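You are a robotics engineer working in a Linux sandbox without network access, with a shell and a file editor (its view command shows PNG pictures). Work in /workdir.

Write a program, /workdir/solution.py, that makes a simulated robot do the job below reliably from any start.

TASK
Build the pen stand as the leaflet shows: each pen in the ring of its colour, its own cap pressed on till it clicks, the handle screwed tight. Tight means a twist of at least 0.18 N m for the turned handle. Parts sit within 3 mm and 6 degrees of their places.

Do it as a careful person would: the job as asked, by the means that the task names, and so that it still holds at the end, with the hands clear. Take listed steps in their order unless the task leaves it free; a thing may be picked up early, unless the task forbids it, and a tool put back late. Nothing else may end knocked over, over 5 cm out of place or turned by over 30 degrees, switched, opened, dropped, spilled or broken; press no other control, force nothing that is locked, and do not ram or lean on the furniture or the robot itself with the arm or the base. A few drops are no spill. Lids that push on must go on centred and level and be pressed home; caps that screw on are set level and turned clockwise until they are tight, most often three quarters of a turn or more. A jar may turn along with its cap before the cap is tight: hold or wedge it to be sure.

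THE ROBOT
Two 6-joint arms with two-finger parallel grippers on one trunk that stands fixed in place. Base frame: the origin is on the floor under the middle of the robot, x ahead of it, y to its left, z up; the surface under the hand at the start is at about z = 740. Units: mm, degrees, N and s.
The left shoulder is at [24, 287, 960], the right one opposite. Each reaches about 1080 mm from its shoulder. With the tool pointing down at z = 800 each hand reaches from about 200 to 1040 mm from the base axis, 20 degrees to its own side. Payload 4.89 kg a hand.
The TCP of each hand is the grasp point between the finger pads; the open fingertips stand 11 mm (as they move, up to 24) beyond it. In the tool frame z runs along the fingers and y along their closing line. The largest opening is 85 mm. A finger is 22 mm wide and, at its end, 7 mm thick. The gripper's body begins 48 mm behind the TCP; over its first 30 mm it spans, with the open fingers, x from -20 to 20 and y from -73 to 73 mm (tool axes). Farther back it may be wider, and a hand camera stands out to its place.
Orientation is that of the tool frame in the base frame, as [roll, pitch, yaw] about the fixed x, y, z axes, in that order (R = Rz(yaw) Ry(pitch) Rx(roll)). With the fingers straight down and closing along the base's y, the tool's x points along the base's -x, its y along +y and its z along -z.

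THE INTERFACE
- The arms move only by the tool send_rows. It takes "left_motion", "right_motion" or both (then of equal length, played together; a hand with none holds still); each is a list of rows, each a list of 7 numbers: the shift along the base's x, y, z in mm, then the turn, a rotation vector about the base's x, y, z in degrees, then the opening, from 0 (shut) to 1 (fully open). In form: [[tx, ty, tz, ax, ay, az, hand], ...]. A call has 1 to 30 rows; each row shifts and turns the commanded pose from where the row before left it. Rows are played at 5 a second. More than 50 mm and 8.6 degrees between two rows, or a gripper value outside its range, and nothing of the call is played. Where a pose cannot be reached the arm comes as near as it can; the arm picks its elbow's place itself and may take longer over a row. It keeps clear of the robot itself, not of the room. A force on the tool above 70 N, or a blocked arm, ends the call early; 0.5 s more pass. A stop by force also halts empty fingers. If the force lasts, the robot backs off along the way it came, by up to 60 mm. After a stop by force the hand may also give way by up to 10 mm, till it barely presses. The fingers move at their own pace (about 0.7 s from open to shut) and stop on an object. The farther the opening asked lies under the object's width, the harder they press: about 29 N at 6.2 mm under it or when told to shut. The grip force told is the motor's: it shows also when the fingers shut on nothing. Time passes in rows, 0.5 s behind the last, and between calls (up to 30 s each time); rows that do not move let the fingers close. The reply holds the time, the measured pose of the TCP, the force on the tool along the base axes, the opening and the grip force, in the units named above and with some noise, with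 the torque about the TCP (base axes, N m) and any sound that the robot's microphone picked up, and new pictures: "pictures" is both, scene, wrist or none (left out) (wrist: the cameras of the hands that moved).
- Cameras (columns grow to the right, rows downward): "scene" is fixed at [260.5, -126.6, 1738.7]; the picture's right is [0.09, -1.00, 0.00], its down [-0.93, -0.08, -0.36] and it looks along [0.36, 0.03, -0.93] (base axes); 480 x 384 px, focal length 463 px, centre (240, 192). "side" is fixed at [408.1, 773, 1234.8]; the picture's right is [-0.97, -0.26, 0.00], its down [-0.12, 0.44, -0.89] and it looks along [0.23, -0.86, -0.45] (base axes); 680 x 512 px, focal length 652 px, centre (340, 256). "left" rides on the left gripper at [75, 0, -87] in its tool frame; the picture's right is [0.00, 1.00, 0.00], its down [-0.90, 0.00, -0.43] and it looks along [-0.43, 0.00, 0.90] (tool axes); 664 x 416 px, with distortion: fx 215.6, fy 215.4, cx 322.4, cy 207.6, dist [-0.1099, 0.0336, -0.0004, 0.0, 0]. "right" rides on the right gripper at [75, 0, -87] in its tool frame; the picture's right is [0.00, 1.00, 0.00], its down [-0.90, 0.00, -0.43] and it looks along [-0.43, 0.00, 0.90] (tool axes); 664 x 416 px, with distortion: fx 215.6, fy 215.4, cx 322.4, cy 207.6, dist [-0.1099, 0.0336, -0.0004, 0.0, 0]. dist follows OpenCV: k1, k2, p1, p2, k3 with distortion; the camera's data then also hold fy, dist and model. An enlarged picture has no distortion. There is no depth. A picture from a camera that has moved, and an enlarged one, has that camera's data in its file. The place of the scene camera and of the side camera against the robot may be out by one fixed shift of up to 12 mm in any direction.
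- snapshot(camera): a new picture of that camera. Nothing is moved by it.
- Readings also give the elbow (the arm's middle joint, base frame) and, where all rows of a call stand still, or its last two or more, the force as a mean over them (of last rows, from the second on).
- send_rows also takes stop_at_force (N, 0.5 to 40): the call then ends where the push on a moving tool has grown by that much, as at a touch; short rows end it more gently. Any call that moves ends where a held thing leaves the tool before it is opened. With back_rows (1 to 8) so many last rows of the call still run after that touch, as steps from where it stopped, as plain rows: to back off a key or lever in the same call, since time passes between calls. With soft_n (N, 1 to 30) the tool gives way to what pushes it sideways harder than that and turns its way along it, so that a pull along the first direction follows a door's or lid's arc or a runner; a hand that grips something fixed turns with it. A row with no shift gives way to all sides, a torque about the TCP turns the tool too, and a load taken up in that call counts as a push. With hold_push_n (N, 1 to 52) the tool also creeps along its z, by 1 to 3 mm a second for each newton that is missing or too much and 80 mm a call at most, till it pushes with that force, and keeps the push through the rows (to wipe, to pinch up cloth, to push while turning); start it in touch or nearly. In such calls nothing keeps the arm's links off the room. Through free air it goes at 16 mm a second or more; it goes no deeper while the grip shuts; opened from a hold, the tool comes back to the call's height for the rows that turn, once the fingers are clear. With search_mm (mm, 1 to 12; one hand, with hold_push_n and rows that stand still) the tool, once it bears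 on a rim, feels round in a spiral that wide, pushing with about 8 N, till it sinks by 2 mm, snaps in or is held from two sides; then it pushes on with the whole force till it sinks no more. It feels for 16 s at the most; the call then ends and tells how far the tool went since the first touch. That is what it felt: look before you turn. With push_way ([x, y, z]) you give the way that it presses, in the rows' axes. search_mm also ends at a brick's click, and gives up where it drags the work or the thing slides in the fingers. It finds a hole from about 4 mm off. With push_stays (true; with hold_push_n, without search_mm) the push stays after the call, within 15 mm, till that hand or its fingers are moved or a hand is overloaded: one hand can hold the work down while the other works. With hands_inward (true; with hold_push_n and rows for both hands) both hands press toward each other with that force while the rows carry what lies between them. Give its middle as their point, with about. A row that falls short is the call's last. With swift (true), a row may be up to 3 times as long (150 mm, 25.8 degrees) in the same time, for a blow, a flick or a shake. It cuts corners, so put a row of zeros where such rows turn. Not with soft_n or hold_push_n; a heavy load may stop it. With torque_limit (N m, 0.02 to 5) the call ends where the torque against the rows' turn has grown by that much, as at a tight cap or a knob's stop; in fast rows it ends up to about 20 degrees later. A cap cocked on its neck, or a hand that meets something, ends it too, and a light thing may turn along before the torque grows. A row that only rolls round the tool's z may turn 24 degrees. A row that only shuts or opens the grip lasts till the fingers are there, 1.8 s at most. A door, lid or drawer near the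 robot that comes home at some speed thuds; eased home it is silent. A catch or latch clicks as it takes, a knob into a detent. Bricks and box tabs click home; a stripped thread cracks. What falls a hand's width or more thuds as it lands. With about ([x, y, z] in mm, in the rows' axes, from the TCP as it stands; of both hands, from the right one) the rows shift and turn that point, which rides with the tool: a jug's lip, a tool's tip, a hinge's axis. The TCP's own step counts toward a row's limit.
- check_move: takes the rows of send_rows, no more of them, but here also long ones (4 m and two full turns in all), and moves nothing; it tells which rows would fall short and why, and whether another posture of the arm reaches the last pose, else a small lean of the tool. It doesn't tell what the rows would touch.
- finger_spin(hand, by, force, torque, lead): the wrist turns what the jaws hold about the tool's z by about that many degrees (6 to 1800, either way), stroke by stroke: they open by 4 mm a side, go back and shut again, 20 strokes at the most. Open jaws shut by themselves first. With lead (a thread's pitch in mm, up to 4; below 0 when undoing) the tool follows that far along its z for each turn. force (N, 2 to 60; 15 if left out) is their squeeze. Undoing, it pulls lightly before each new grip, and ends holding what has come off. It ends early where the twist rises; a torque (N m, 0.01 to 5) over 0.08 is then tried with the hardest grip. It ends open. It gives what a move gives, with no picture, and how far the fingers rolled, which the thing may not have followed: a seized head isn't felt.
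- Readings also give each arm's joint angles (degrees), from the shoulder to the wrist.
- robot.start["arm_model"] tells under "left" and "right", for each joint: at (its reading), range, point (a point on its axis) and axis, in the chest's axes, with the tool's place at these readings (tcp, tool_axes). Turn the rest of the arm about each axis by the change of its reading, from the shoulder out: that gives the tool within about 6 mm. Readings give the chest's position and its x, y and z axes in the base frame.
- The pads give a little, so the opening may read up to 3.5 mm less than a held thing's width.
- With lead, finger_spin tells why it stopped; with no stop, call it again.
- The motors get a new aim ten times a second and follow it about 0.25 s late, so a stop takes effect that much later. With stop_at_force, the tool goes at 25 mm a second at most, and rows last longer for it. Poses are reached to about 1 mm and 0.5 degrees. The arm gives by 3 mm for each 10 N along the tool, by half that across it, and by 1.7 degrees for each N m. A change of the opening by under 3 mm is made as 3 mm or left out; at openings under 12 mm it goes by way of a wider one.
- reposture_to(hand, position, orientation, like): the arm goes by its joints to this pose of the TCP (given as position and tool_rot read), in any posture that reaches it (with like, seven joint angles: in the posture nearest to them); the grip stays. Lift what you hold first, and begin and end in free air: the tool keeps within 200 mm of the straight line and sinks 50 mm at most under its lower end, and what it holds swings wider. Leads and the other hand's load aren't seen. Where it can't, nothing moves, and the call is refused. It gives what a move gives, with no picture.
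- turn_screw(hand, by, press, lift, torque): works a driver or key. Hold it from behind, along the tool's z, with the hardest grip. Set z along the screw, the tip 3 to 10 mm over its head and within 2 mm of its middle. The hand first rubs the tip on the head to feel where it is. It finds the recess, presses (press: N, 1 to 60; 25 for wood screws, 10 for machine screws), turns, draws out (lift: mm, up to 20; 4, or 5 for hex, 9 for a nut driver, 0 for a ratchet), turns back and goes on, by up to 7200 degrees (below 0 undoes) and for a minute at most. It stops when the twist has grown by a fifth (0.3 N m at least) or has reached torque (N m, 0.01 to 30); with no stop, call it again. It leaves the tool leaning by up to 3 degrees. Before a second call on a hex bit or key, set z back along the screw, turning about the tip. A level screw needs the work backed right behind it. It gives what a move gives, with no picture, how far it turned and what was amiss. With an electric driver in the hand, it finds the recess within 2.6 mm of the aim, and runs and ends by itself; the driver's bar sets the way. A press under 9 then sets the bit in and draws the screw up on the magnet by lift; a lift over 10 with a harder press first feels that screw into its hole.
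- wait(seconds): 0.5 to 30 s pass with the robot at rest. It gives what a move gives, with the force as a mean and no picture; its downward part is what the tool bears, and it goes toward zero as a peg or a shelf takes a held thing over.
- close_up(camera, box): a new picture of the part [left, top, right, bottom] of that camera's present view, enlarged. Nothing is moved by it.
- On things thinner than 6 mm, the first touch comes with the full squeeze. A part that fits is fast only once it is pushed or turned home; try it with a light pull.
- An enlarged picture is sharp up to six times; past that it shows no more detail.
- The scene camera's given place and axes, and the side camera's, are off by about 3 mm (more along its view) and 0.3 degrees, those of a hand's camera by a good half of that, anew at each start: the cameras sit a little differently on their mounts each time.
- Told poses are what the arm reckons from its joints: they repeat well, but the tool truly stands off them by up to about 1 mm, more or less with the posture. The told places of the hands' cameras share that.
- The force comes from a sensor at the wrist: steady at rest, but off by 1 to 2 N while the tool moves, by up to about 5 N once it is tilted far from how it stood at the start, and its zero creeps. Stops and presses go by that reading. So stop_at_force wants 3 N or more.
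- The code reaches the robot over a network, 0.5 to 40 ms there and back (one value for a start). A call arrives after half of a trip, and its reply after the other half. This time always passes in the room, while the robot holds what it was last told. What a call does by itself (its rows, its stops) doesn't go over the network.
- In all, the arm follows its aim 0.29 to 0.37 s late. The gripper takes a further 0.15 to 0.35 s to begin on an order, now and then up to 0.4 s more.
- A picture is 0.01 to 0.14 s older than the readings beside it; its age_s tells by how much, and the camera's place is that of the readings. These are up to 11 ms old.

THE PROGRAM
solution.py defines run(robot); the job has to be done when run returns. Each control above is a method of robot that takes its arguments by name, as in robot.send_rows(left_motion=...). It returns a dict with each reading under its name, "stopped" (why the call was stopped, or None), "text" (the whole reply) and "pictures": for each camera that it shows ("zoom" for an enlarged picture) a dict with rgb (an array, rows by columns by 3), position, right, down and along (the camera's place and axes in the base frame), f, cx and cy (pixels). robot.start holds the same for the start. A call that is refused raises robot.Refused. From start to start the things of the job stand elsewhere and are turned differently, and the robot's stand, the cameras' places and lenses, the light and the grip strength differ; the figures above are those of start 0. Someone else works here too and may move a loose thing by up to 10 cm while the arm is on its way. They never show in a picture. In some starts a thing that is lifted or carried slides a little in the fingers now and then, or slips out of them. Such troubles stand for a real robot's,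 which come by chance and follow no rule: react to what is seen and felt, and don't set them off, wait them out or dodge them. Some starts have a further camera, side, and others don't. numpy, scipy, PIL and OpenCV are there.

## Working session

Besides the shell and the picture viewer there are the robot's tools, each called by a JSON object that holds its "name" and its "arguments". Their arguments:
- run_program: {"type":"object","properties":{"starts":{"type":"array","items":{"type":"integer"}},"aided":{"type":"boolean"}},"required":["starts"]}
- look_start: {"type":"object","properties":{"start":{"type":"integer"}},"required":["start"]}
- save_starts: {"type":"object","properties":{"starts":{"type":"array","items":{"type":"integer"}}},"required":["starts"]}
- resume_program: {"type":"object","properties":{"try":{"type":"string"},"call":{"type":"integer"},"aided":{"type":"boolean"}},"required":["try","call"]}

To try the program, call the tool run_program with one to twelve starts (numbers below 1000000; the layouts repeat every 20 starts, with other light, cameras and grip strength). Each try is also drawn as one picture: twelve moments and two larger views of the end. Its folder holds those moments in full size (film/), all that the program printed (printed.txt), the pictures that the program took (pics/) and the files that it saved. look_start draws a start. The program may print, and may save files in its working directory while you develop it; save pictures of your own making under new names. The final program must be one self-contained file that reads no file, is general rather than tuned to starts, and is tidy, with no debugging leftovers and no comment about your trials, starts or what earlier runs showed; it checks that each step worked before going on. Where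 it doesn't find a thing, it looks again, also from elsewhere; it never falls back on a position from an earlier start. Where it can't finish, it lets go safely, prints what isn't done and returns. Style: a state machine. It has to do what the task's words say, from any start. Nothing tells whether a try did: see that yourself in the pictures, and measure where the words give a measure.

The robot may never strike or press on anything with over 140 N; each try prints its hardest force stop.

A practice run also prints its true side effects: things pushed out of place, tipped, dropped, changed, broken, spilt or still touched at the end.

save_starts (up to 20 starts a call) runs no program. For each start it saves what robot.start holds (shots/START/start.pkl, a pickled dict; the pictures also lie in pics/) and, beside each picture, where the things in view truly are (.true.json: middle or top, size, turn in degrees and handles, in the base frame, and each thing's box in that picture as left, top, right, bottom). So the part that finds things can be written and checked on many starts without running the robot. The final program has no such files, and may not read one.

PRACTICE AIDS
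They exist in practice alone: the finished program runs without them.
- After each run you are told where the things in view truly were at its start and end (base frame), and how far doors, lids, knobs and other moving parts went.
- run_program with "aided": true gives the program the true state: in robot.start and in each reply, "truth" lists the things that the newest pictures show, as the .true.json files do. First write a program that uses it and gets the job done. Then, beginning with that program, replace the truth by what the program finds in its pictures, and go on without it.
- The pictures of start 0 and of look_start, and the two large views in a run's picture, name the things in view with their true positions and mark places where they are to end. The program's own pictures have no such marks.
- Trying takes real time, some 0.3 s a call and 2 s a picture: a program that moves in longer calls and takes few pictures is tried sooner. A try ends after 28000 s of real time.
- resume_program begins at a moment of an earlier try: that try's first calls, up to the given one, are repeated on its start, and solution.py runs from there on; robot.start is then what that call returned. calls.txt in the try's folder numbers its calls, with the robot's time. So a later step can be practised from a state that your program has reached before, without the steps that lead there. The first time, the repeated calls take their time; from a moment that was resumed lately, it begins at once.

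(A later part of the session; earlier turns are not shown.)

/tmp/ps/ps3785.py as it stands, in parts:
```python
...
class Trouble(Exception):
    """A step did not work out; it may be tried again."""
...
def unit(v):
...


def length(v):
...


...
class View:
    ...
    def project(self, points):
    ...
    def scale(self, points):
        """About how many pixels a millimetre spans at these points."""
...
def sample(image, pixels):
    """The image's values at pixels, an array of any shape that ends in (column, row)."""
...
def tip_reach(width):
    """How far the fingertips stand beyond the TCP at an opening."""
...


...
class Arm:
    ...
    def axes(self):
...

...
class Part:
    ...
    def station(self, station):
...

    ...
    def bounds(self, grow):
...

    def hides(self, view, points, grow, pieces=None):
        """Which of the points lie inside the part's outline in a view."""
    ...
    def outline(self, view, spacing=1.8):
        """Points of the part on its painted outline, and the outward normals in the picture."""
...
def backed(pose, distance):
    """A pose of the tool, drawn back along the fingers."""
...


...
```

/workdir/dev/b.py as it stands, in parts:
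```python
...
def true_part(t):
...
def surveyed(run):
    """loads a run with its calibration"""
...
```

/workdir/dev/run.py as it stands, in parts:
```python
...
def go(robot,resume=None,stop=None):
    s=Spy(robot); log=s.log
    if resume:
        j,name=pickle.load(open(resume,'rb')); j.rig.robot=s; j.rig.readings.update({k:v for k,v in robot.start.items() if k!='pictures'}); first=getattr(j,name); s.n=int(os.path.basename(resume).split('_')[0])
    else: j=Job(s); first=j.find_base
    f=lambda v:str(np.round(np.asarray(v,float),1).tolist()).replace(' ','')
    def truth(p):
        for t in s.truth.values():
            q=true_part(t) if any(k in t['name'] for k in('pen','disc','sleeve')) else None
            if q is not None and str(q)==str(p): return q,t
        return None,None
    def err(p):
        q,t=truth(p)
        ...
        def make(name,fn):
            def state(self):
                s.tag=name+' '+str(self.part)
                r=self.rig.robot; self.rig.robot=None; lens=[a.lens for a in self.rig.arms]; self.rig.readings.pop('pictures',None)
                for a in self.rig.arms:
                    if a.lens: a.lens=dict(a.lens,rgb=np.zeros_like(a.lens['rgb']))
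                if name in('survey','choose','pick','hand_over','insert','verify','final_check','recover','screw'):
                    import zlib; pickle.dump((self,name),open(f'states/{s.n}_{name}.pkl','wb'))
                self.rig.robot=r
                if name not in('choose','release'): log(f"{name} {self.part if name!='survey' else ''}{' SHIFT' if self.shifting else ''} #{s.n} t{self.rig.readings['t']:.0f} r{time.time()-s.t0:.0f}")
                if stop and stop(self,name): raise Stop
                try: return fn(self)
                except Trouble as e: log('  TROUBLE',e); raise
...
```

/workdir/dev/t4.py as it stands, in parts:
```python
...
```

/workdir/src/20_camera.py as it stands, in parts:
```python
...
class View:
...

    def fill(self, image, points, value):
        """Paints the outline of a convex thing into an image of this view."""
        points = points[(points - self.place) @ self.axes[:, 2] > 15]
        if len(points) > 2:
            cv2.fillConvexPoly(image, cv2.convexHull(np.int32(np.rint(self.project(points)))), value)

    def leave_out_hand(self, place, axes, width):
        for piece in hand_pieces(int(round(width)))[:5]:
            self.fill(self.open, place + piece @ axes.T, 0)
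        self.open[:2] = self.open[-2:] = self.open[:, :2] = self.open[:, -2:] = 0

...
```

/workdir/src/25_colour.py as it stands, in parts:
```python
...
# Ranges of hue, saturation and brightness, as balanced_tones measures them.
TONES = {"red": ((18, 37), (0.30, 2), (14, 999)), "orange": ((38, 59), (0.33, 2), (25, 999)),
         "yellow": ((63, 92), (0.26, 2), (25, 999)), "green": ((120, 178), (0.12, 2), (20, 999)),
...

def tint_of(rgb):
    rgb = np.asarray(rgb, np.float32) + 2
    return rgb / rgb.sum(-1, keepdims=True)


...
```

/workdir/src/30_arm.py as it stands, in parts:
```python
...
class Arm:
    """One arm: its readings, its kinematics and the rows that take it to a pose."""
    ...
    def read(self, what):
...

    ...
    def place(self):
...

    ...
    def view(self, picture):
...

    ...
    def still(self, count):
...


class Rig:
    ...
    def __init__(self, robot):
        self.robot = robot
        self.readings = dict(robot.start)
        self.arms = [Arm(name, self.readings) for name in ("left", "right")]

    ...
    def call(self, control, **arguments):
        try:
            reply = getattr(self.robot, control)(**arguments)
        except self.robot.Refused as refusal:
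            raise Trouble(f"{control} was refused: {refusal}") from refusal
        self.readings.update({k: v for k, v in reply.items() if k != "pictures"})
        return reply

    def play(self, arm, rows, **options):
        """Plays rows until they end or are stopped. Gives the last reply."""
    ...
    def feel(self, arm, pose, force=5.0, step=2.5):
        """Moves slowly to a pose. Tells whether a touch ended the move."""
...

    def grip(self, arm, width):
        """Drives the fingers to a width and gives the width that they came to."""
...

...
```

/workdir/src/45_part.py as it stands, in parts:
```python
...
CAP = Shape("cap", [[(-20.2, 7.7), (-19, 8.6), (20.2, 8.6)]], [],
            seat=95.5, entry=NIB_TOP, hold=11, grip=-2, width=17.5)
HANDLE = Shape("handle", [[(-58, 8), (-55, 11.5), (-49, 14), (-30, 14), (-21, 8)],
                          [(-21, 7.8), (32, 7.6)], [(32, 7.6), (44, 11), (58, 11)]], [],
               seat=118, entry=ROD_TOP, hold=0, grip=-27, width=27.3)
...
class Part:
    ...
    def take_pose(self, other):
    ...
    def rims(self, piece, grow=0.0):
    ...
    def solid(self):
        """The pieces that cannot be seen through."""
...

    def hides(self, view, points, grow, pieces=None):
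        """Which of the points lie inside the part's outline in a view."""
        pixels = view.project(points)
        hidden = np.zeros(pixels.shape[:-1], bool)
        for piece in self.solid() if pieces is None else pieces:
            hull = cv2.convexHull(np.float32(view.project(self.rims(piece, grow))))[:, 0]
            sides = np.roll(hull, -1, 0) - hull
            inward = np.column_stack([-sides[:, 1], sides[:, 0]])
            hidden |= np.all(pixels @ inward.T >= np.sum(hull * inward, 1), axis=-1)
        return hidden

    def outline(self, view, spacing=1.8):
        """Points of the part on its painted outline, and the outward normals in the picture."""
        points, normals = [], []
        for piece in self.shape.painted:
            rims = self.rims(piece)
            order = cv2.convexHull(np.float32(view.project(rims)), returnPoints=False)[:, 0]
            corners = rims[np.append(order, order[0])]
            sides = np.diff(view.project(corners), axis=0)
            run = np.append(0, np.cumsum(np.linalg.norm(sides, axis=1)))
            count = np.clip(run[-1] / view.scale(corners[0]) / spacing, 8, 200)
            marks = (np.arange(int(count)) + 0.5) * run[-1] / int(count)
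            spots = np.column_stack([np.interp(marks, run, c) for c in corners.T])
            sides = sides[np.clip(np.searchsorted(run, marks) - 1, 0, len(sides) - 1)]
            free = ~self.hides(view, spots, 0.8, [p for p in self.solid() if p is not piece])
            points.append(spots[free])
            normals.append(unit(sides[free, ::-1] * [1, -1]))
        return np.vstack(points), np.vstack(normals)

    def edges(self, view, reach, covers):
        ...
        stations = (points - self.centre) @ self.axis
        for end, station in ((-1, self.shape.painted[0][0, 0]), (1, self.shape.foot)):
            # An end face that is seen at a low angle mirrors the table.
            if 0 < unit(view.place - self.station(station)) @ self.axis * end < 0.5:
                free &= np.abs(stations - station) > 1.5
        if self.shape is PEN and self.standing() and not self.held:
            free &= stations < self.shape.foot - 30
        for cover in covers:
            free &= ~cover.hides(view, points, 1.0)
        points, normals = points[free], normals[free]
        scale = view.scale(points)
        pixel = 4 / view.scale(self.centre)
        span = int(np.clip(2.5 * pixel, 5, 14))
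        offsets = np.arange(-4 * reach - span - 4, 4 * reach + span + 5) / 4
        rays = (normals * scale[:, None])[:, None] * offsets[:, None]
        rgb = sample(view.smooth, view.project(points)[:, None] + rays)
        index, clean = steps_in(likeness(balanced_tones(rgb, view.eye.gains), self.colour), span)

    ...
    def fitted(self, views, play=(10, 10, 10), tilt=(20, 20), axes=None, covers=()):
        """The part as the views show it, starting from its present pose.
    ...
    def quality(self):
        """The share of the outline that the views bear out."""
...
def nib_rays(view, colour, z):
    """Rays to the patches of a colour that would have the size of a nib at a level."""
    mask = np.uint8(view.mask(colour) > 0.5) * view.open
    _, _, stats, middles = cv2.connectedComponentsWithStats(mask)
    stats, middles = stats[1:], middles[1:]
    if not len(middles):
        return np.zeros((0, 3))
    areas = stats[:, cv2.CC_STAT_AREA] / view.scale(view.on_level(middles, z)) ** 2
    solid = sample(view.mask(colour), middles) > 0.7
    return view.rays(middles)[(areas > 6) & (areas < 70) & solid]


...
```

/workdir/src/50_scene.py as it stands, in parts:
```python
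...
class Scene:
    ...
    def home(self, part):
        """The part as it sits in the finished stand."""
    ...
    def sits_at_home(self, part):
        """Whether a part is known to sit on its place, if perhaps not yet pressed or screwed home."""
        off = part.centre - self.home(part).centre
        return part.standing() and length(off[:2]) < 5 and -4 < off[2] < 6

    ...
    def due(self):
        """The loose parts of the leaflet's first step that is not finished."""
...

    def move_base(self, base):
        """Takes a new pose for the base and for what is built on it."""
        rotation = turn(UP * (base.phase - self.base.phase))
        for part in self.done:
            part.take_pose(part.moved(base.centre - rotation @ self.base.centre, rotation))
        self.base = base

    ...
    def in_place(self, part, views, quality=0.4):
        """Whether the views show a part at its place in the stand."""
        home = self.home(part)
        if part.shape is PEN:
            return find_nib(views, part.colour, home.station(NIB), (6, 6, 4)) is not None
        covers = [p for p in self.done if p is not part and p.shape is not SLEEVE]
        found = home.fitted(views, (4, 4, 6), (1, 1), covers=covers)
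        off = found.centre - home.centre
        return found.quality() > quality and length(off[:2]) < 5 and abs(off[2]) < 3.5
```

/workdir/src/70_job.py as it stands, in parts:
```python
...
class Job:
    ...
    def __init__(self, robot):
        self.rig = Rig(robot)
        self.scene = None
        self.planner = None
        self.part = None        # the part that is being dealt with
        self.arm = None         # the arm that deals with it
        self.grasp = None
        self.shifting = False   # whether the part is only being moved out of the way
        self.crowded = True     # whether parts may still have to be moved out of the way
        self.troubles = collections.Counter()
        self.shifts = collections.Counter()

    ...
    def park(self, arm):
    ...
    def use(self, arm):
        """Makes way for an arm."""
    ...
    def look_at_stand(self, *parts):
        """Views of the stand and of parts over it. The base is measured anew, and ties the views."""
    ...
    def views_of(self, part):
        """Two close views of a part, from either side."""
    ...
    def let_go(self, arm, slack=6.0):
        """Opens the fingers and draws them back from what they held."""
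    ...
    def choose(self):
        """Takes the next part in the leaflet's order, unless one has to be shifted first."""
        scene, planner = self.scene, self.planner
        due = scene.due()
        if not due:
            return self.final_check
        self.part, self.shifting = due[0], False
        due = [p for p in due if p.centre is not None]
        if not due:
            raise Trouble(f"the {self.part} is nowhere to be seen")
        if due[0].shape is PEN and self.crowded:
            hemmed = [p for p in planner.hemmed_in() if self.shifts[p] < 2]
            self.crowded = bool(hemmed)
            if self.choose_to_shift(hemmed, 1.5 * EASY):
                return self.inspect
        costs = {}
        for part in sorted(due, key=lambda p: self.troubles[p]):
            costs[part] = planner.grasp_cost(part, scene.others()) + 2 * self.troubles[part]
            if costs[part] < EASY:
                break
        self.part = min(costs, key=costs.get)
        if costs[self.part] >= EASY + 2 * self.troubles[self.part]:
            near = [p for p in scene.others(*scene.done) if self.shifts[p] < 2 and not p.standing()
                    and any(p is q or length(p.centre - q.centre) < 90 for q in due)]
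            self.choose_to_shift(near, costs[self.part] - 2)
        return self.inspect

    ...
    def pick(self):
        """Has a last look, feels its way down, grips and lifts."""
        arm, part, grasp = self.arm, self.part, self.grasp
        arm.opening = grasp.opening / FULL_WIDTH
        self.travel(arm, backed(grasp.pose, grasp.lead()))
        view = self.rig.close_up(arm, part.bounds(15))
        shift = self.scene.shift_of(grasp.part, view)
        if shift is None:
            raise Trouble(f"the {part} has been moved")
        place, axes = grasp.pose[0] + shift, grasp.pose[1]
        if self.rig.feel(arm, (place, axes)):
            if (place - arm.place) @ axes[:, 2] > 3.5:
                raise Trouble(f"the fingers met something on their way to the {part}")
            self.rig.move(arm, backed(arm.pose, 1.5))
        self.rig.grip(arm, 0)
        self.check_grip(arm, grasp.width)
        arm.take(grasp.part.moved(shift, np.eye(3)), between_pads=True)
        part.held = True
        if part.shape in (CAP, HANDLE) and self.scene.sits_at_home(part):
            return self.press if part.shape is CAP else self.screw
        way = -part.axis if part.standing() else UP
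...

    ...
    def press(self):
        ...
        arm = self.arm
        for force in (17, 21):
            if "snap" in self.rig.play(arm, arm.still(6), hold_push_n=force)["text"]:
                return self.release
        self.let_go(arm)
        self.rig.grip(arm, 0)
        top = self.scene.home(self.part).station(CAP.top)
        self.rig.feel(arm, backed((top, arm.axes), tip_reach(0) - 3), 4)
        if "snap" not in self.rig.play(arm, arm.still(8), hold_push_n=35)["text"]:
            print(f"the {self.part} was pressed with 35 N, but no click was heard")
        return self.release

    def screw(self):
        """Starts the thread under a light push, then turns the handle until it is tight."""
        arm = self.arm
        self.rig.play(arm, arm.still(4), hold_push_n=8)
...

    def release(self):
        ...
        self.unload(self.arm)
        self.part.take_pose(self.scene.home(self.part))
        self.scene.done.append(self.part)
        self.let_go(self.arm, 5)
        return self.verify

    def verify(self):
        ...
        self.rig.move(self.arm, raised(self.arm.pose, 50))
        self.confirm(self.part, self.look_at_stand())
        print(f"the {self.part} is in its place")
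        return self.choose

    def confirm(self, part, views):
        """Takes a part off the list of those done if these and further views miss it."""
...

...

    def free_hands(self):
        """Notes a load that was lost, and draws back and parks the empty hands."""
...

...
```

View /workdir/v/a.png

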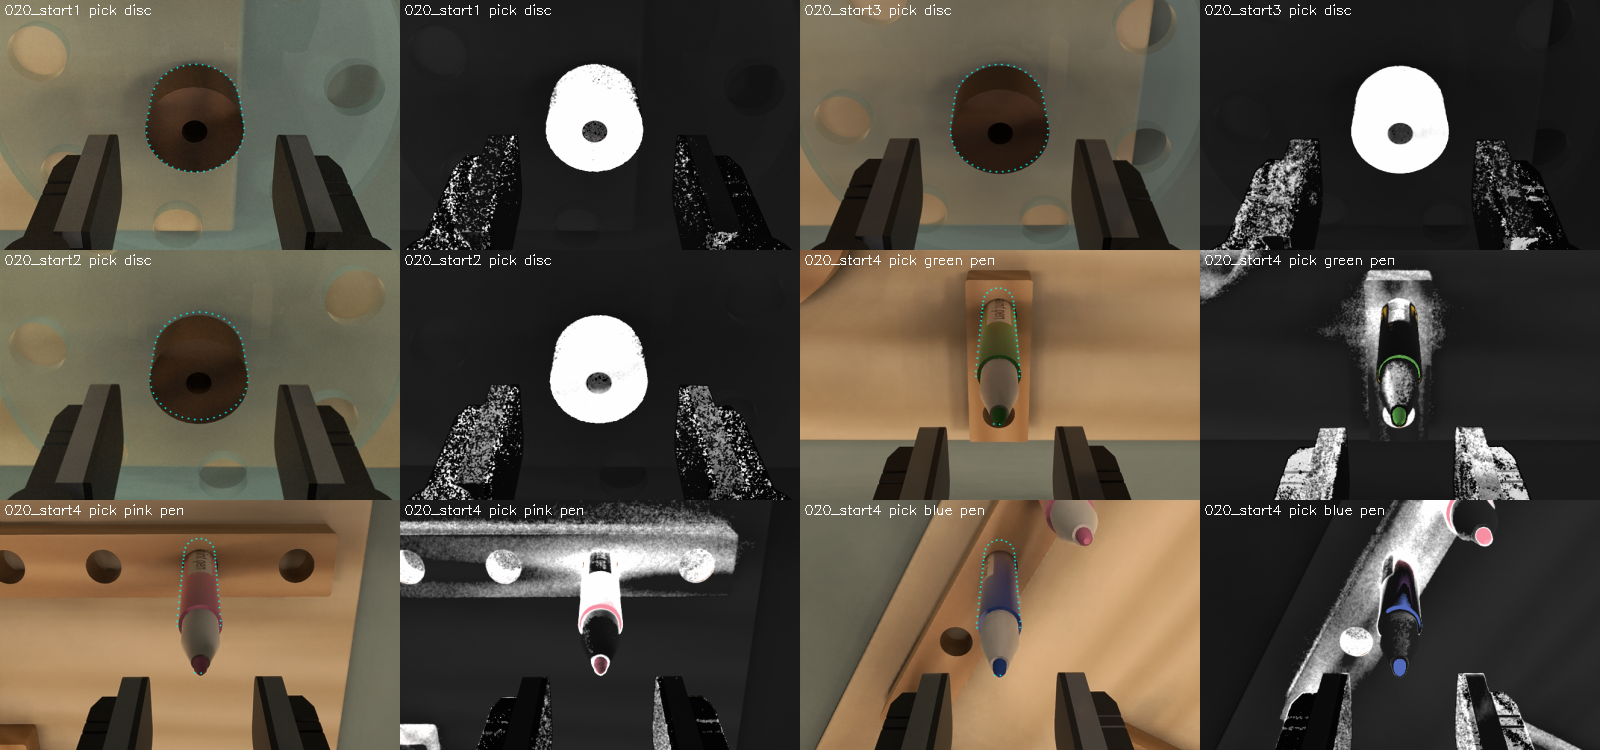

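```bash
cd /workdir/dev && cat > t5.py <<'E'
from b import *
for run in ('020_start4','020_start2','018_start0'):
  L,sc,S,st=surveyed(run); seen=set()
  for e in L:
    tag=e['tag']
    if not(tag.startswith('pick') and tag.endswith('pen')) or tag in seen: continue
    seen.add(tag); v=e['v']
    t=[t for t in e['truth'].values() if str(true_part(t))==tag[5:]][0]; p=true_part(t)
    nib=p.station(NIB); u=v.project(nib); m=v.mask(p.colour)
    mask=np.uint8(m>.5); n,lab,stats,mid=cv2.connectedComponentsWithStats(mask); k=np.argmin(np.linalg.norm(mid[1:]-u,axis=1))+1
    print(run,tag,'area %.1f'%(stats[k,4]/v.scale(nib)**2),'off',(mid[k]-u)/v.scale(nib),'solid',sample(m,mid[k][None]),[sample(t,mid[k][None]) for t in v.tones])
L,sc,S,st=surveyed('020_start1'); e=[e for e in L if e['tag']=='pick disc'][0]; v=e['v']
T={str(true_part(t)):true_part(t) for t in e['truth'].values()}
for n,p in T.items():
    if p.shape is PEN: print(n,p.hides(v,T['disc'].outline(v)[0],1).mean(),((p.bounds(0)-v.place)@v.axes[:,2]).min())
E
python t5.py
```

```text
020_start4 pick red pen area 18.7 off [0.53 0.16] solid [1.] [array([27.08], dtype=float32), array([0.59], dtype=float32), array([45.8], dtype=float32)]
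020_start4 pick orange pen area 19.8 off [0.67 0.39] solid [1.] [array([45.38], dtype=float32), array([0.58], dtype=float32), array([38.11], dtype=float32)]
020_start4 pick yellow pen area 19.2 off [ 0.34 -0.01] solid [1.] [array([72.05], dtype=float32), array([0.44], dtype=float32), array([77.47], dtype=float32)]
020_start4 pick green pen area 16.0 off [0.52 0.1 ] solid [0.63] [array([141.97], dtype=float32), array([0.36], dtype=float32), array([23.31], dtype=float32)]
020_start4 pick blue pen area 17.3 off [0.55 0.26] solid [1.] [array([-106.45], dtype=float32), array([0.33], dtype=float32), array([51.72], dtype=float32)]
020_start4 pick purple pen area 17.9 off [0.43 0.36] solid [0.78] [array([-43.71], dtype=float32), array([0.26], dtype=float32), array([27.01], dtype=float32)]
020_start4 pick pink pen area 5.0 off [-0.66  0.18] solid [0.6] [array([20.59], dtype=float32), array([0.25], dtype=float32), array([47.51], dtype=float32)]
020_start2 pick red pen area 18.6 off [-0.38  0.17] solid [1.] [array([27.45], dtype=float32), array([0.53], dtype=float32), array([64.24], dtype=float32)]
020_start2 pick orange pen area 19.5 off [0.13 0.02] solid [1.] [array([45.18], dtype=float32), array([0.48], dtype=float32), array([86.22], dtype=float32)]
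020_start2 pick yellow pen area 18.4 off [-0.13  0.37] solid [1.] [array([72.91], dtype=float32), array([0.43], dtype=float32), array([69.25], dtype=float32)]
020_start2 pick green pen area 20.0 off [-0.18  0.29] solid [1.] [array([144.85], dtype=float32), array([0.29], dtype=float32), array([59.28], dtype=float32)]
020_start2 pick blue pen area 17.4 off [0.02 0.22] solid [1.] [array([-107.63], dtype=float32), array([0.31], dtype=float32), array([49.95], dtype=float32)]
020_start2 pick purple pen area 18.7 off [-0.15  0.09] solid [1.] [array([-45.66], dtype=float32), array([0.21], dtype=float32), array([78.37], dtype=float32)]
020_start2 pick pink pen area 18.5 off [ 0.27 -0.18] solid [1.] [array([18.46], dtype=float32), array([0.23], dtype=float32), array([76.44], dtype=float32)]
018_start0 pick red pen area 19.2 off [ 0.39 -0.23] solid [1.] [array([26.81], dtype=float32), array([0.61], dtype=float32), array([39.85], dtype=float32)]
018_start0 pick orange pen area 20.0 off [ 0.56 -0.13] solid [1.] [array([46.19], dtype=float32), array([0.53], dtype=float32), array([56.58], dtype=float32)]
018_start0 pick yellow pen area 19.3 off [ 0.19 -0.32] solid [1.] [array([73.29], dtype=float32), array([0.45], dtype=float32), array([70.82], dtype=float32)]
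018_start0 pick green pen area 19.7 off [0.44 0.14] solid [1.] [array([144.38], dtype=float32), array([0.33], dtype=float32), array([40.76], dtype=float32)]
018_start0 pick blue pen area 18.1 off [ 0.31 -0.37] solid [1.] [array([-108.15], dtype=float32), array([0.35], dtype=float32), array([45.], dtype=float32)]
018_start0 pick purple pen area 18.8 off [ 0.48 -0.32] solid [1.] [array([-45.93], dtype=float32), array([0.23], dtype=float32), array([46.58], dtype=float32)]
018_start0 pick pink pen area 18.8 off [ 0.46 -0.17] solid [1.] [array([18.66], dtype=float32), array([0.23], dtype=float32), array([79.09], dtype=float32)]
red pen 1.0 -12.560361636185307
orange pen 0.0 64.6133874151216
yellow pen 1.0 -12.22595064373431
green pen 0.0 41.015127115558144
blue pen 1.0 -12.448891305368308
purple pen 1.0 -12.671831967002307
pink pen 1.0 -12.337420974551309
```

```bash
cd /workdir && python - <<'E'
def rep(a,b):
    global s
    assert a in s,a
    s=s.replace(a,b)
def between(a,b,new):
    global s
    i=s.index(a); j=s.index(b,i) if b else len(s); s=s[:i]+new+s[j:]
s=open('src/25_colour.py').read()
between('TONES = {','\n\ndef tint_of','''TONES = {"red": ((18, 37), (0.30, 2), (8, 999)),
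         "orange": ((38, 59), (0.33, 2), (18, 999)),
         "yellow": ((63, 92), (0.26, 2), (18, 999)),
         "green": ((120, 178), (0.12, 2), (8, 999)),
         "blue": ((234, 278), (0.14, 2), (8, 999)),
         "purple": ((292, 348), (0.11, 2), (8, 999)),
         "pink": ((-12, 27), (0.11, 0.31), (30, 999)),
         "brown": ((22, 53.5), (0.09, 0.38), (10, 142)),
         "wood": ((45, 75), (0.08, 0.3), (50, 999))}
''')
open('src/25_colour.py','w').write(s)

s=open('src/20_camera.py').read()
between('    def fill(self, image','    def leave_out_hand','''    def hull(self, points):
        """The outline of a convex thing in the picture; empty if it is behind the camera."""
        points = points[(points - self.place) @ self.axes[:, 2] > 15]
        if len(points) < 3:
            return np.zeros((0, 2), np.float32)
        return cv2.convexHull(np.float32(self.project(points)))[:, 0]

    def fill(self, image, points, value):
        """Paints the outline of a convex thing into an image of this view."""
        hull = self.hull(points)
        if len(hull):
            cv2.fillConvexPoly(image, np.int32(np.rint(hull)), value)

''')
open('src/20_camera.py','w').write(s)

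s=open('src/45_part.py').read()
between('    def hides(self','    def outline(','''    def overlaps(self, view, points, grow, pieces=None):
        """Which of the points lie inside the part's outline in a view."""
        pixels = view.project(points)
        inside = np.zeros(pixels.shape[:-1], bool)
        for piece in self.solid() if pieces is None else pieces:
            hull = view.hull(self.rims(piece, grow))
            if len(hull) > 2:
                sides = np.roll(hull, -1, 0) - hull
                inward = np.column_stack([-sides[:, 1], sides[:, 0]])
                inside |= np.all(pixels @ inward.T >= np.sum(hull * inward, 1), axis=-1)
        return inside

    def hides(self, view, points, grow):
        """Which of the points lie behind the part in a view."""
        spine = self.station(np.linspace(self.shape.top, self.shape.foot, 13)[:, None]) - view.place
        rays = points - view.place
        nearest = spine[np.argmax(rays @ unit(spine).T, axis=-1)]
        behind = np.linalg.norm(rays, axis=-1) > np.linalg.norm(nearest, axis=-1) - 16
        return behind & self.overlaps(view, points, grow)

''')
rep("free = ~self.hides(view, spots, 0.8, [","free = ~self.overlaps(view, spots, 0.8, [")
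rep('''            free &= ~cover.hides(view, points, 1.0)
''','''            blocks = cover.overlaps if cover.colour == self.colour else cover.hides
            free &= ~blocks(view, points, 1.0)
''')
rep("(areas > 6) & (areas < 70) & solid","(areas > 5) & (areas < 70) & solid")
rep("middles) > 0.7","middles) > 0.6")
open('src/45_part.py','w').write(s)

s=open('src/50_scene.py').read()
rep("length(off[:2]) < 5 and -4 < off[2] < 6","length(off[:2]) < 9 and -4 < off[2] < 6")
rep("found.quality() > quality and length(off[:2]) < 5 and","found.quality() > quality and length(off[:2]) < 9 and")
rep("home.fitted(views, (4, 4, 6)","home.fitted(views, (6, 6, 6)")
open('src/50_scene.py','w').write(s)

s=open('src/30_arm.py').read()
rep('''        self.arms = [Arm(name''','''        self.clicked = False  # set when a click is heard
        self.arms = [Arm(name''')
rep('''        return reply

    def play''','''        self.clicked |= "heard: snap" in reply["text"]
        return reply

    def play''')
open('src/30_arm.py','w').write(s)

s=open('src/70_job.py').read()
rep('''        self.troubles = coll''','''        self.doubted = False    # whether a last look has failed to show the part
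        self.seated = set()     # the parts that were let go on their seats
        self.troubles = coll''')
rep('''        if shift is None:
            raise Trouble(f"the {part} has been moved")
''','''        if shift is None and not self.doubted:
            self.doubted = True
            return self.inspect
        shift = np.zeros(3) if shift is None else shift
''')
rep("self.part, self.shifting = due[0], False","self.part, self.shifting, self.doubted = due[0], False, False")
rep('''        self.crowded = True
        return self.choose''','''        for part in self.seated.difference(self.scene.done):
            if part.centre is None or self.scene.sits_at_home(part):
                self.scene.build_in(part)
        self.crowded = True
        return self.choose''')
rep('''        self.part.take_pose(self.scene.home(self.part))
        self.scene.done.append(self.part)
''','''        self.scene.build_in(self.part)
        self.seated.add(self.part)
''')
between('''        for force in (17, 21):''','''    def screw(self):''','''        for force in (17, 21):
            if not self.rig.clicked:
                self.rig.play(arm, arm.still(6), hold_push_n=force)
        if not self.rig.clicked:
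            self.let_go(arm)
            self.rig.grip(arm, 0)
            top = self.scene.home(self.part).station(CAP.top)
            self.rig.feel(arm, backed((top, arm.axes), tip_reach(0) - 3), 4)
            self.rig.play(arm, arm.still(8), hold_push_n=35)
        if not self.rig.clicked:
            print(f"the {self.part} was pressed with 35 N, but no click was heard")
        return self.release

''')
rep('''        arm.opening = grasp.opening / FULL_WIDTH
''','''        arm.opening, self.rig.clicked = grasp.opening / FULL_WIDTH, False
''')
between("    def confirm(self","    def free_hands",'''    def seen_in_place(self, part, views):
        """Whether these views, or else two closer ones, show a part at its place."""
        return self.scene.in_place(part, views) or self.scene.in_place(part, self.views_of(part))

    def final_check(self):
        """Has a last look at the top parts, which hold all the others, and clears the hands."""
        self.use(self.arm)
        self.park(self.arm)
        views = self.look_at_stand()
        unseen = [str(part) for part in self.scene.done
                  if part.shape in (CAP, HANDLE) and not self.seen_in_place(part, views)]
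        self.park(self.arm)
        print(f"fitted, but not seen at the end: {', '.join(unseen)}" if unseen
              else "the pen stand is built")

''')
rep('''        self.confirm(self.part, self.look_at_stand())
''','''        if not self.seen_in_place(self.part, self.look_at_stand()):
            self.scene.done.remove(self.part)
            raise Trouble(f"the {self.part} is not seen in its place")
''')
open('src/70_job.py','w').write(s)
s=open('src/50_scene.py').read()
rep('''    def move_base(self, base):''','''    def build_in(self, part):
        part.take_pose(self.home(part))
        self.done.append(part)

    def move_base(self, base):''')
open('src/50_scene.py','w').write(s)
E
grep -h "mark\|hollow" runs/020*/dev.txt | grep -v "load True" | cut -c1-100; cd dev; cat t.py; python t5.py | grep -v "018\|start2"; python t4.py 020_start2
```

```text
  study True 2 err [0.2,0.7,0.2] 0deg mark 0.3 
  study True 2 err [-0.1,0.6,0.2] 0deg mark 0.3 
  study True 2 err [0.2,0.6,0.2] 0deg mark 0.4 
  study True 2 err [0.2,0.9,0.2] 0deg mark 0.3 
  study True 2 err [-0.1,0.5,0.2] 0deg mark 0.3 
  study True 2 err [0.0,0.4,0.2] 0deg mark 0.3 
  study True 2 err [0.5,0.4,0.4] 0deg mark 0.0 
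  mark 0.4 clar 5.7
  in_place True disc err [-1.0,0.3,0.4] 0deg mark -0.4
  study True 2 err [0.6,1.0,0.5] 0deg  hollow [-9.0,-0.5]
  study True 2 err [0.2,0.7,0.5] 0deg  hollow [-9.0,-0.7]
  study True 2 err [-0.2,0.4,0.5] 0deg  hollow [4.0,-0.8]
  study True 2 err [0.1,0.3,0.5] 1deg  hollow [3.7,1.2]
  study True 2 err [0.2,-0.4,0.5] 1deg  hollow [5.4,-9.0]
  study False 2 err [0.2,0.6,0.5] 180deg  hollow [1.4,0.5]
  study True 3 err [0.3,0.6,0.5] 180deg  hollow [3.2,0.5]
  study True 2 err [0.2,-0.1,0.5] 0deg  hollow [4.7,-1.1]
  study True 2 err [1.0,1.9,0.5] 0deg  hollow [-9.0,-2.2]
  study True 2 err [0.1,0.3,0.5] 1deg  hollow [6.1,-9.0]
  study True 2 err [-0.6,-2.3,5.4] 5deg  hollow [4.8,-9.0]
  study True 2 err [-0.6,0.5,1.2] 1deg  hollow [-9.0,-0.7]
  study True 2 err [-1.0,0.8,0.9] 93deg  hollow [-9.0,-5.8]
  study True 3 err [-0.1,-0.1,0.3] 0deg mark 0.7 
  study False 2 err [-0.8,-0.1,1.8] 0deg mark 0.7 
  study True 3 err [-0.3,-0.4,0.3] 0deg mark 0.8 
  study False 2 err [-0.6,0.1,2.0] 1deg mark 0.8 
  study True 3 err [-0.3,-0.2,0.3] 0deg mark 0.8 
  study False 2 err [-0.8,-0.0,1.6] 1deg mark 0.8 
  study True 3 err [-0.3,-0.2,0.3] 0deg mark 0.8 
  study False 2 err [-0.8,-0.3,1.9] 0deg mark 0.8 
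  study True 3 err [-0.1,-0.1,0.3] 0deg mark 0.7 
  study False 2 err [-0.7,0.1,1.9] 0deg mark 0.7 
  study True 3 err [-0.3,-0.1,0.3] 0deg mark 0.8 
  study True 2 err [0.6,0.4,1.0] 0deg mark 0.7 
  mark -0.5 clar 16.2
  in_place True disc err [-0.6,0.6,1.0] 0deg mark 1.0
  study True 2 err [0.5,-0.5,1.1] 0deg  hollow [4.5,-2.1]
from b import *
import time
for run in (sys.argv[1:] or SURVEYS):
    L,sc,S,st=surveyed(run); T=shot_truth(S%20); base=sc.base
    vs=[e['v'] for e in L if e['tag']=='survey'][:10]; t=time.time(); miss=sc.update(vs); t=time.time()-t
    f=lambda p:None if p is None else np.round(p-[*base.centre,0],1)
    print(S,'tray',f(sc.tray),'leaflet',f(sc.leaflet),'%.1f'%t,'missing',*miss)
    tp={str(p):p for p in map(true_part,T.values())}; o=[]
    for p in sc.parts:
        if p.centre is None: continue
        q=tp.get(str(p))
        if q is None: o.append(f'{p} {p.centre-base.centre} {p.axis} s{p.score:.2f}'); continue
        a=angle(p.axis,q.axis); a=min(a,180-a) if p.shape in(CAP,SLEEVE) else a
        if length(p.centre-q.centre)>3.5 or a>7 or p.score<.25: o.append(f'{p} {p.centre-q.centre} {a:.0f} s{p.score:.2f}')
    print('   ',' | '.join(o))
020_start4 pick red pen area 18.7 off [0.53 0.16] solid [1.] [array([27.08], dtype=float32), array([0.59], dtype=float32), array([45.8], dtype=float32)]
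020_start4 pick orange pen area 19.8 off [0.67 0.39] solid [1.] [array([45.38], dtype=float32), array([0.58], dtype=float32), array([38.11], dtype=float32)]
020_start4 pick yellow pen area 19.2 off [ 0.34 -0.01] solid [1.] [array([72.05], dtype=float32), array([0.44], dtype=float32), array([77.47], dtype=float32)]
020_start4 pick green pen area 18.8 off [0.62 0.22] solid [1.] [array([141.71], dtype=float32), array([0.36], dtype=float32), array([22.96], dtype=float32)]
020_start4 pick blue pen area 17.3 off [0.55 0.26] solid [1.] [array([-106.45], dtype=float32), array([0.33], dtype=float32), array([51.72], dtype=float32)]
020_start4 pick purple pen area 17.9 off [0.43 0.36] solid [1.] [array([-43.71], dtype=float32), array([0.26], dtype=float32), array([27.01], dtype=float32)]
020_start4 pick pink pen area 17.6 off [0.61 0.22] solid [0.94] [array([16.97], dtype=float32), array([0.24], dtype=float32), array([40.98], dtype=float32)]
red pen 0.0 -12.560361636185307
orange pen 0.0 64.6133874151216
yellow pen 0.0 -12.22595064373431
green pen 0.0 41.015127115558144
blue pen 0.0 -12.448891305368308
purple pen 0.0 -12.671831967002307
pink pen 0.0 -12.337420974551309
verify sleeve      [0.0, 1.1]
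verify disc        [0.1, 0.6]
0.3110090341463234 (1.48246568441391, 6.539247926414762)
verify red pen     [0.2, 0.7] re 0.21/9.3
verify orange pen  [0.3, 0.7] re 0.00/9.3 or 0.20/10.3
verify yellow pen  [0.2, 0.5] re 0.02/8.7 or 0.00/0.9 ye 0.24/9.6
verify green pen   [0.3, 0.5] re 0.04/1.4 or 0.01/1.0 ye 0.00/3.1 gr 0.22/6.5
verify blue pen    [0.3, 0.6] re 0.03/1.8 or 0.00/1.4 ye 0.00/0.6 gr 0.00/0.0 bl 0.21/6.1
verify purple pen  [0.2, 0.5] re 0.00/9.4 or 0.00/8.2 ye 0.02/9.6 gr 0.00/0.0 bl 0.00/0.0 pu 0.19/8.6
verify pink pen    [None, 0.3] re 0.01/6.0 or 0.00/9.1 ye 0.02/9.8 gr 0.00/0.0 bl 0.00/0.0 pu 0.00/0.0 pi 0.23/9.6
verify red cap     [0.5, 0.1] re*0.97/1.3 or 0.00/4.7 ye 0.00/0.6 gr 0.00/0.0 bl 0.00/0.0 pu 0.00/0.0 pi 0.00/2.8
verify orange cap  [None, 0.4] re*0.98/2.8 or*1.00/1.5 ye 0.00/0.9 gr 0.00/0.0 bl 0.00/0.0 pu 0.00/0.8 pi 0.07/10.5
verify yellow cap  [None, 0.3] re*1.00/3.1 or*1.00/1.2 ye*0.99/1.3 gr 0.00/0.0 bl 0.00/0.0 pu 0.02/8.9 pi 0.04/9.8
verify green cap   [None, 0.4] re*0.98/0.6 or*0.81/0.8 ye*1.00/1.4 gr*0.42/0.1 bl 0.00/0.0 pu 0.00/2.5 pi 0.00/0.7
verify blue cap    [0.5, 0.2] re*0.98/2.1 or*0.88/1.1 ye*0.99/1.5 gr*0.57/0.5 bl*0.64/0.1 pu 0.00/0.0 pi 0.00/1.4
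verify purple cap  [0.2, 0.4] re*0.78/2.2 or*1.00/1.2 ye*1.00/1.6 gr*0.42/0.0 bl*0.64/0.0 pu*1.00/1.4 pi 0.04/1.4
verify pink cap    [None, 0.3] re*0.98/1.5 or*1.00/1.3 ye*1.00/1.8 gr*0.42/0.3 bl*0.64/0.2 pu*1.00/0.6 pi*0.97/1.7
verify handle      [None, 1.6] re*0.96/5.6 or*0.88/4.1 ye*1.00/2.6 gr*0.42/0.0 bl*0.32/3.3 pu*0.57/4.8 pi*1.00/5.8
```

```bash
cd /workdir && du -sh runs/020_start2/* | sort -h | tail -4; cd dev && sed -i 's/ s{p.score:.2f}//g; s/ or p.score<.25//' t.py && python t.py
```

```text
2.7M	runs/020_start2/film
81M	runs/020_start2/pics
82M	runs/020_start2/log.pkl
164M	runs/020_start2/states
1 tray [ 29.8  -0.9 -25.    0. ] leaflet [220.    5.  -36.    1.5] 7.4 missing
    red cap [-1.98  0.77  3.76] 12 | handle [ 132.16 -260.05  -16.1 ] [ 0.82  0.57 -0.1 ]
14 tray [ 29.8   0.  -25.    0.2] leaflet [212.5 121.2 -36.   -1.2] 8.2 missing
    handle [ 149.85 -299.26  -16.1 ] [ 0.76 -0.63 -0.17]
12 tray [ 30.6   0.  -25.    0. ] leaflet [190.   75.  -36.   -0.2] 10.2 missing
    yellow cap [ 1.54 -0.19  0.35] 10 | pink cap [ 4.2  -0.71  3.91] 6 | handle [ 159.28 -260.55  -18.3 ] [-0.41  0.91  0.1 ]
16 tray [ 30.6   0.  -25.   -0.2] leaflet [215.  -22.5 -36.   -1.5] 10.3 missing
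    pink cap [ 1.04 -1.8   2.86] 1 | handle [  55.48 -175.72  -14.43] [-0.42  0.91 -0.02]
3 tray [ 29.8   0.  -25.    0.2] leaflet [217.5 -10.  -36.    1. ] 9.8 missing
    handle [109.75  64.65 -12.17] [-0.35 -0.94 -0.02]
33 tray [ 30.6   0.  -25.   -0.2] leaflet [198.8 -63.8 -36.    0.2] 10.3 missing
    handle [  52.28 -143.38  -11.97] [-0.87 -0.5  -0.03]
6 tray [ 30.6   0.  -25.    0. ] leaflet [170.  -11.2 -36.   -2. ] 10.3 missing
    disc [ 1.22 -0.35  2.38] 11 | handle [ 115.   -287.48  -12.95] [-0.96 -0.29 -0.02]
7 tray [ 29.8   0.  -25.    0.2] leaflet [166.2  45.  -36.    0. ] 8.6 missing
    handle [  15.31 -337.7   -17.1 ] [ 0.5  -0.85 -0.19]
```

```bash
cd /workdir && python - <<'E'
s=open('dev/run.py').read()
s=s.replace("""                for a in self.rig.arms:
                    if a.lens: a.lens=dict(a.lens,rgb=np.zeros_like(a.lens['rgb']))
""","""                for a in self.rig.arms:
                    if a.lens: a.lens=dict(a.lens,rgb=np.shape(a.lens['rgb']))
""")
s=s.replace("                self.rig.robot=r\n","                self.rig.robot=r\n                for a,l in zip(self.rig.arms,lens): a.lens=l\n")
s=s.replace("    else: j=Job(s)","""        for a in j.rig.arms:
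            if a.lens and isinstance(a.lens['rgb'],tuple): a.lens['rgb']=np.zeros(a.lens['rgb'],np.uint8)
    else: j=Job(s)""")
open('dev/run.py','w').write(s)
E
rm -rf runs/018_start0/states runs/020_*/states runs/0{18,20}_*/pics
```

```text
(no output)
```

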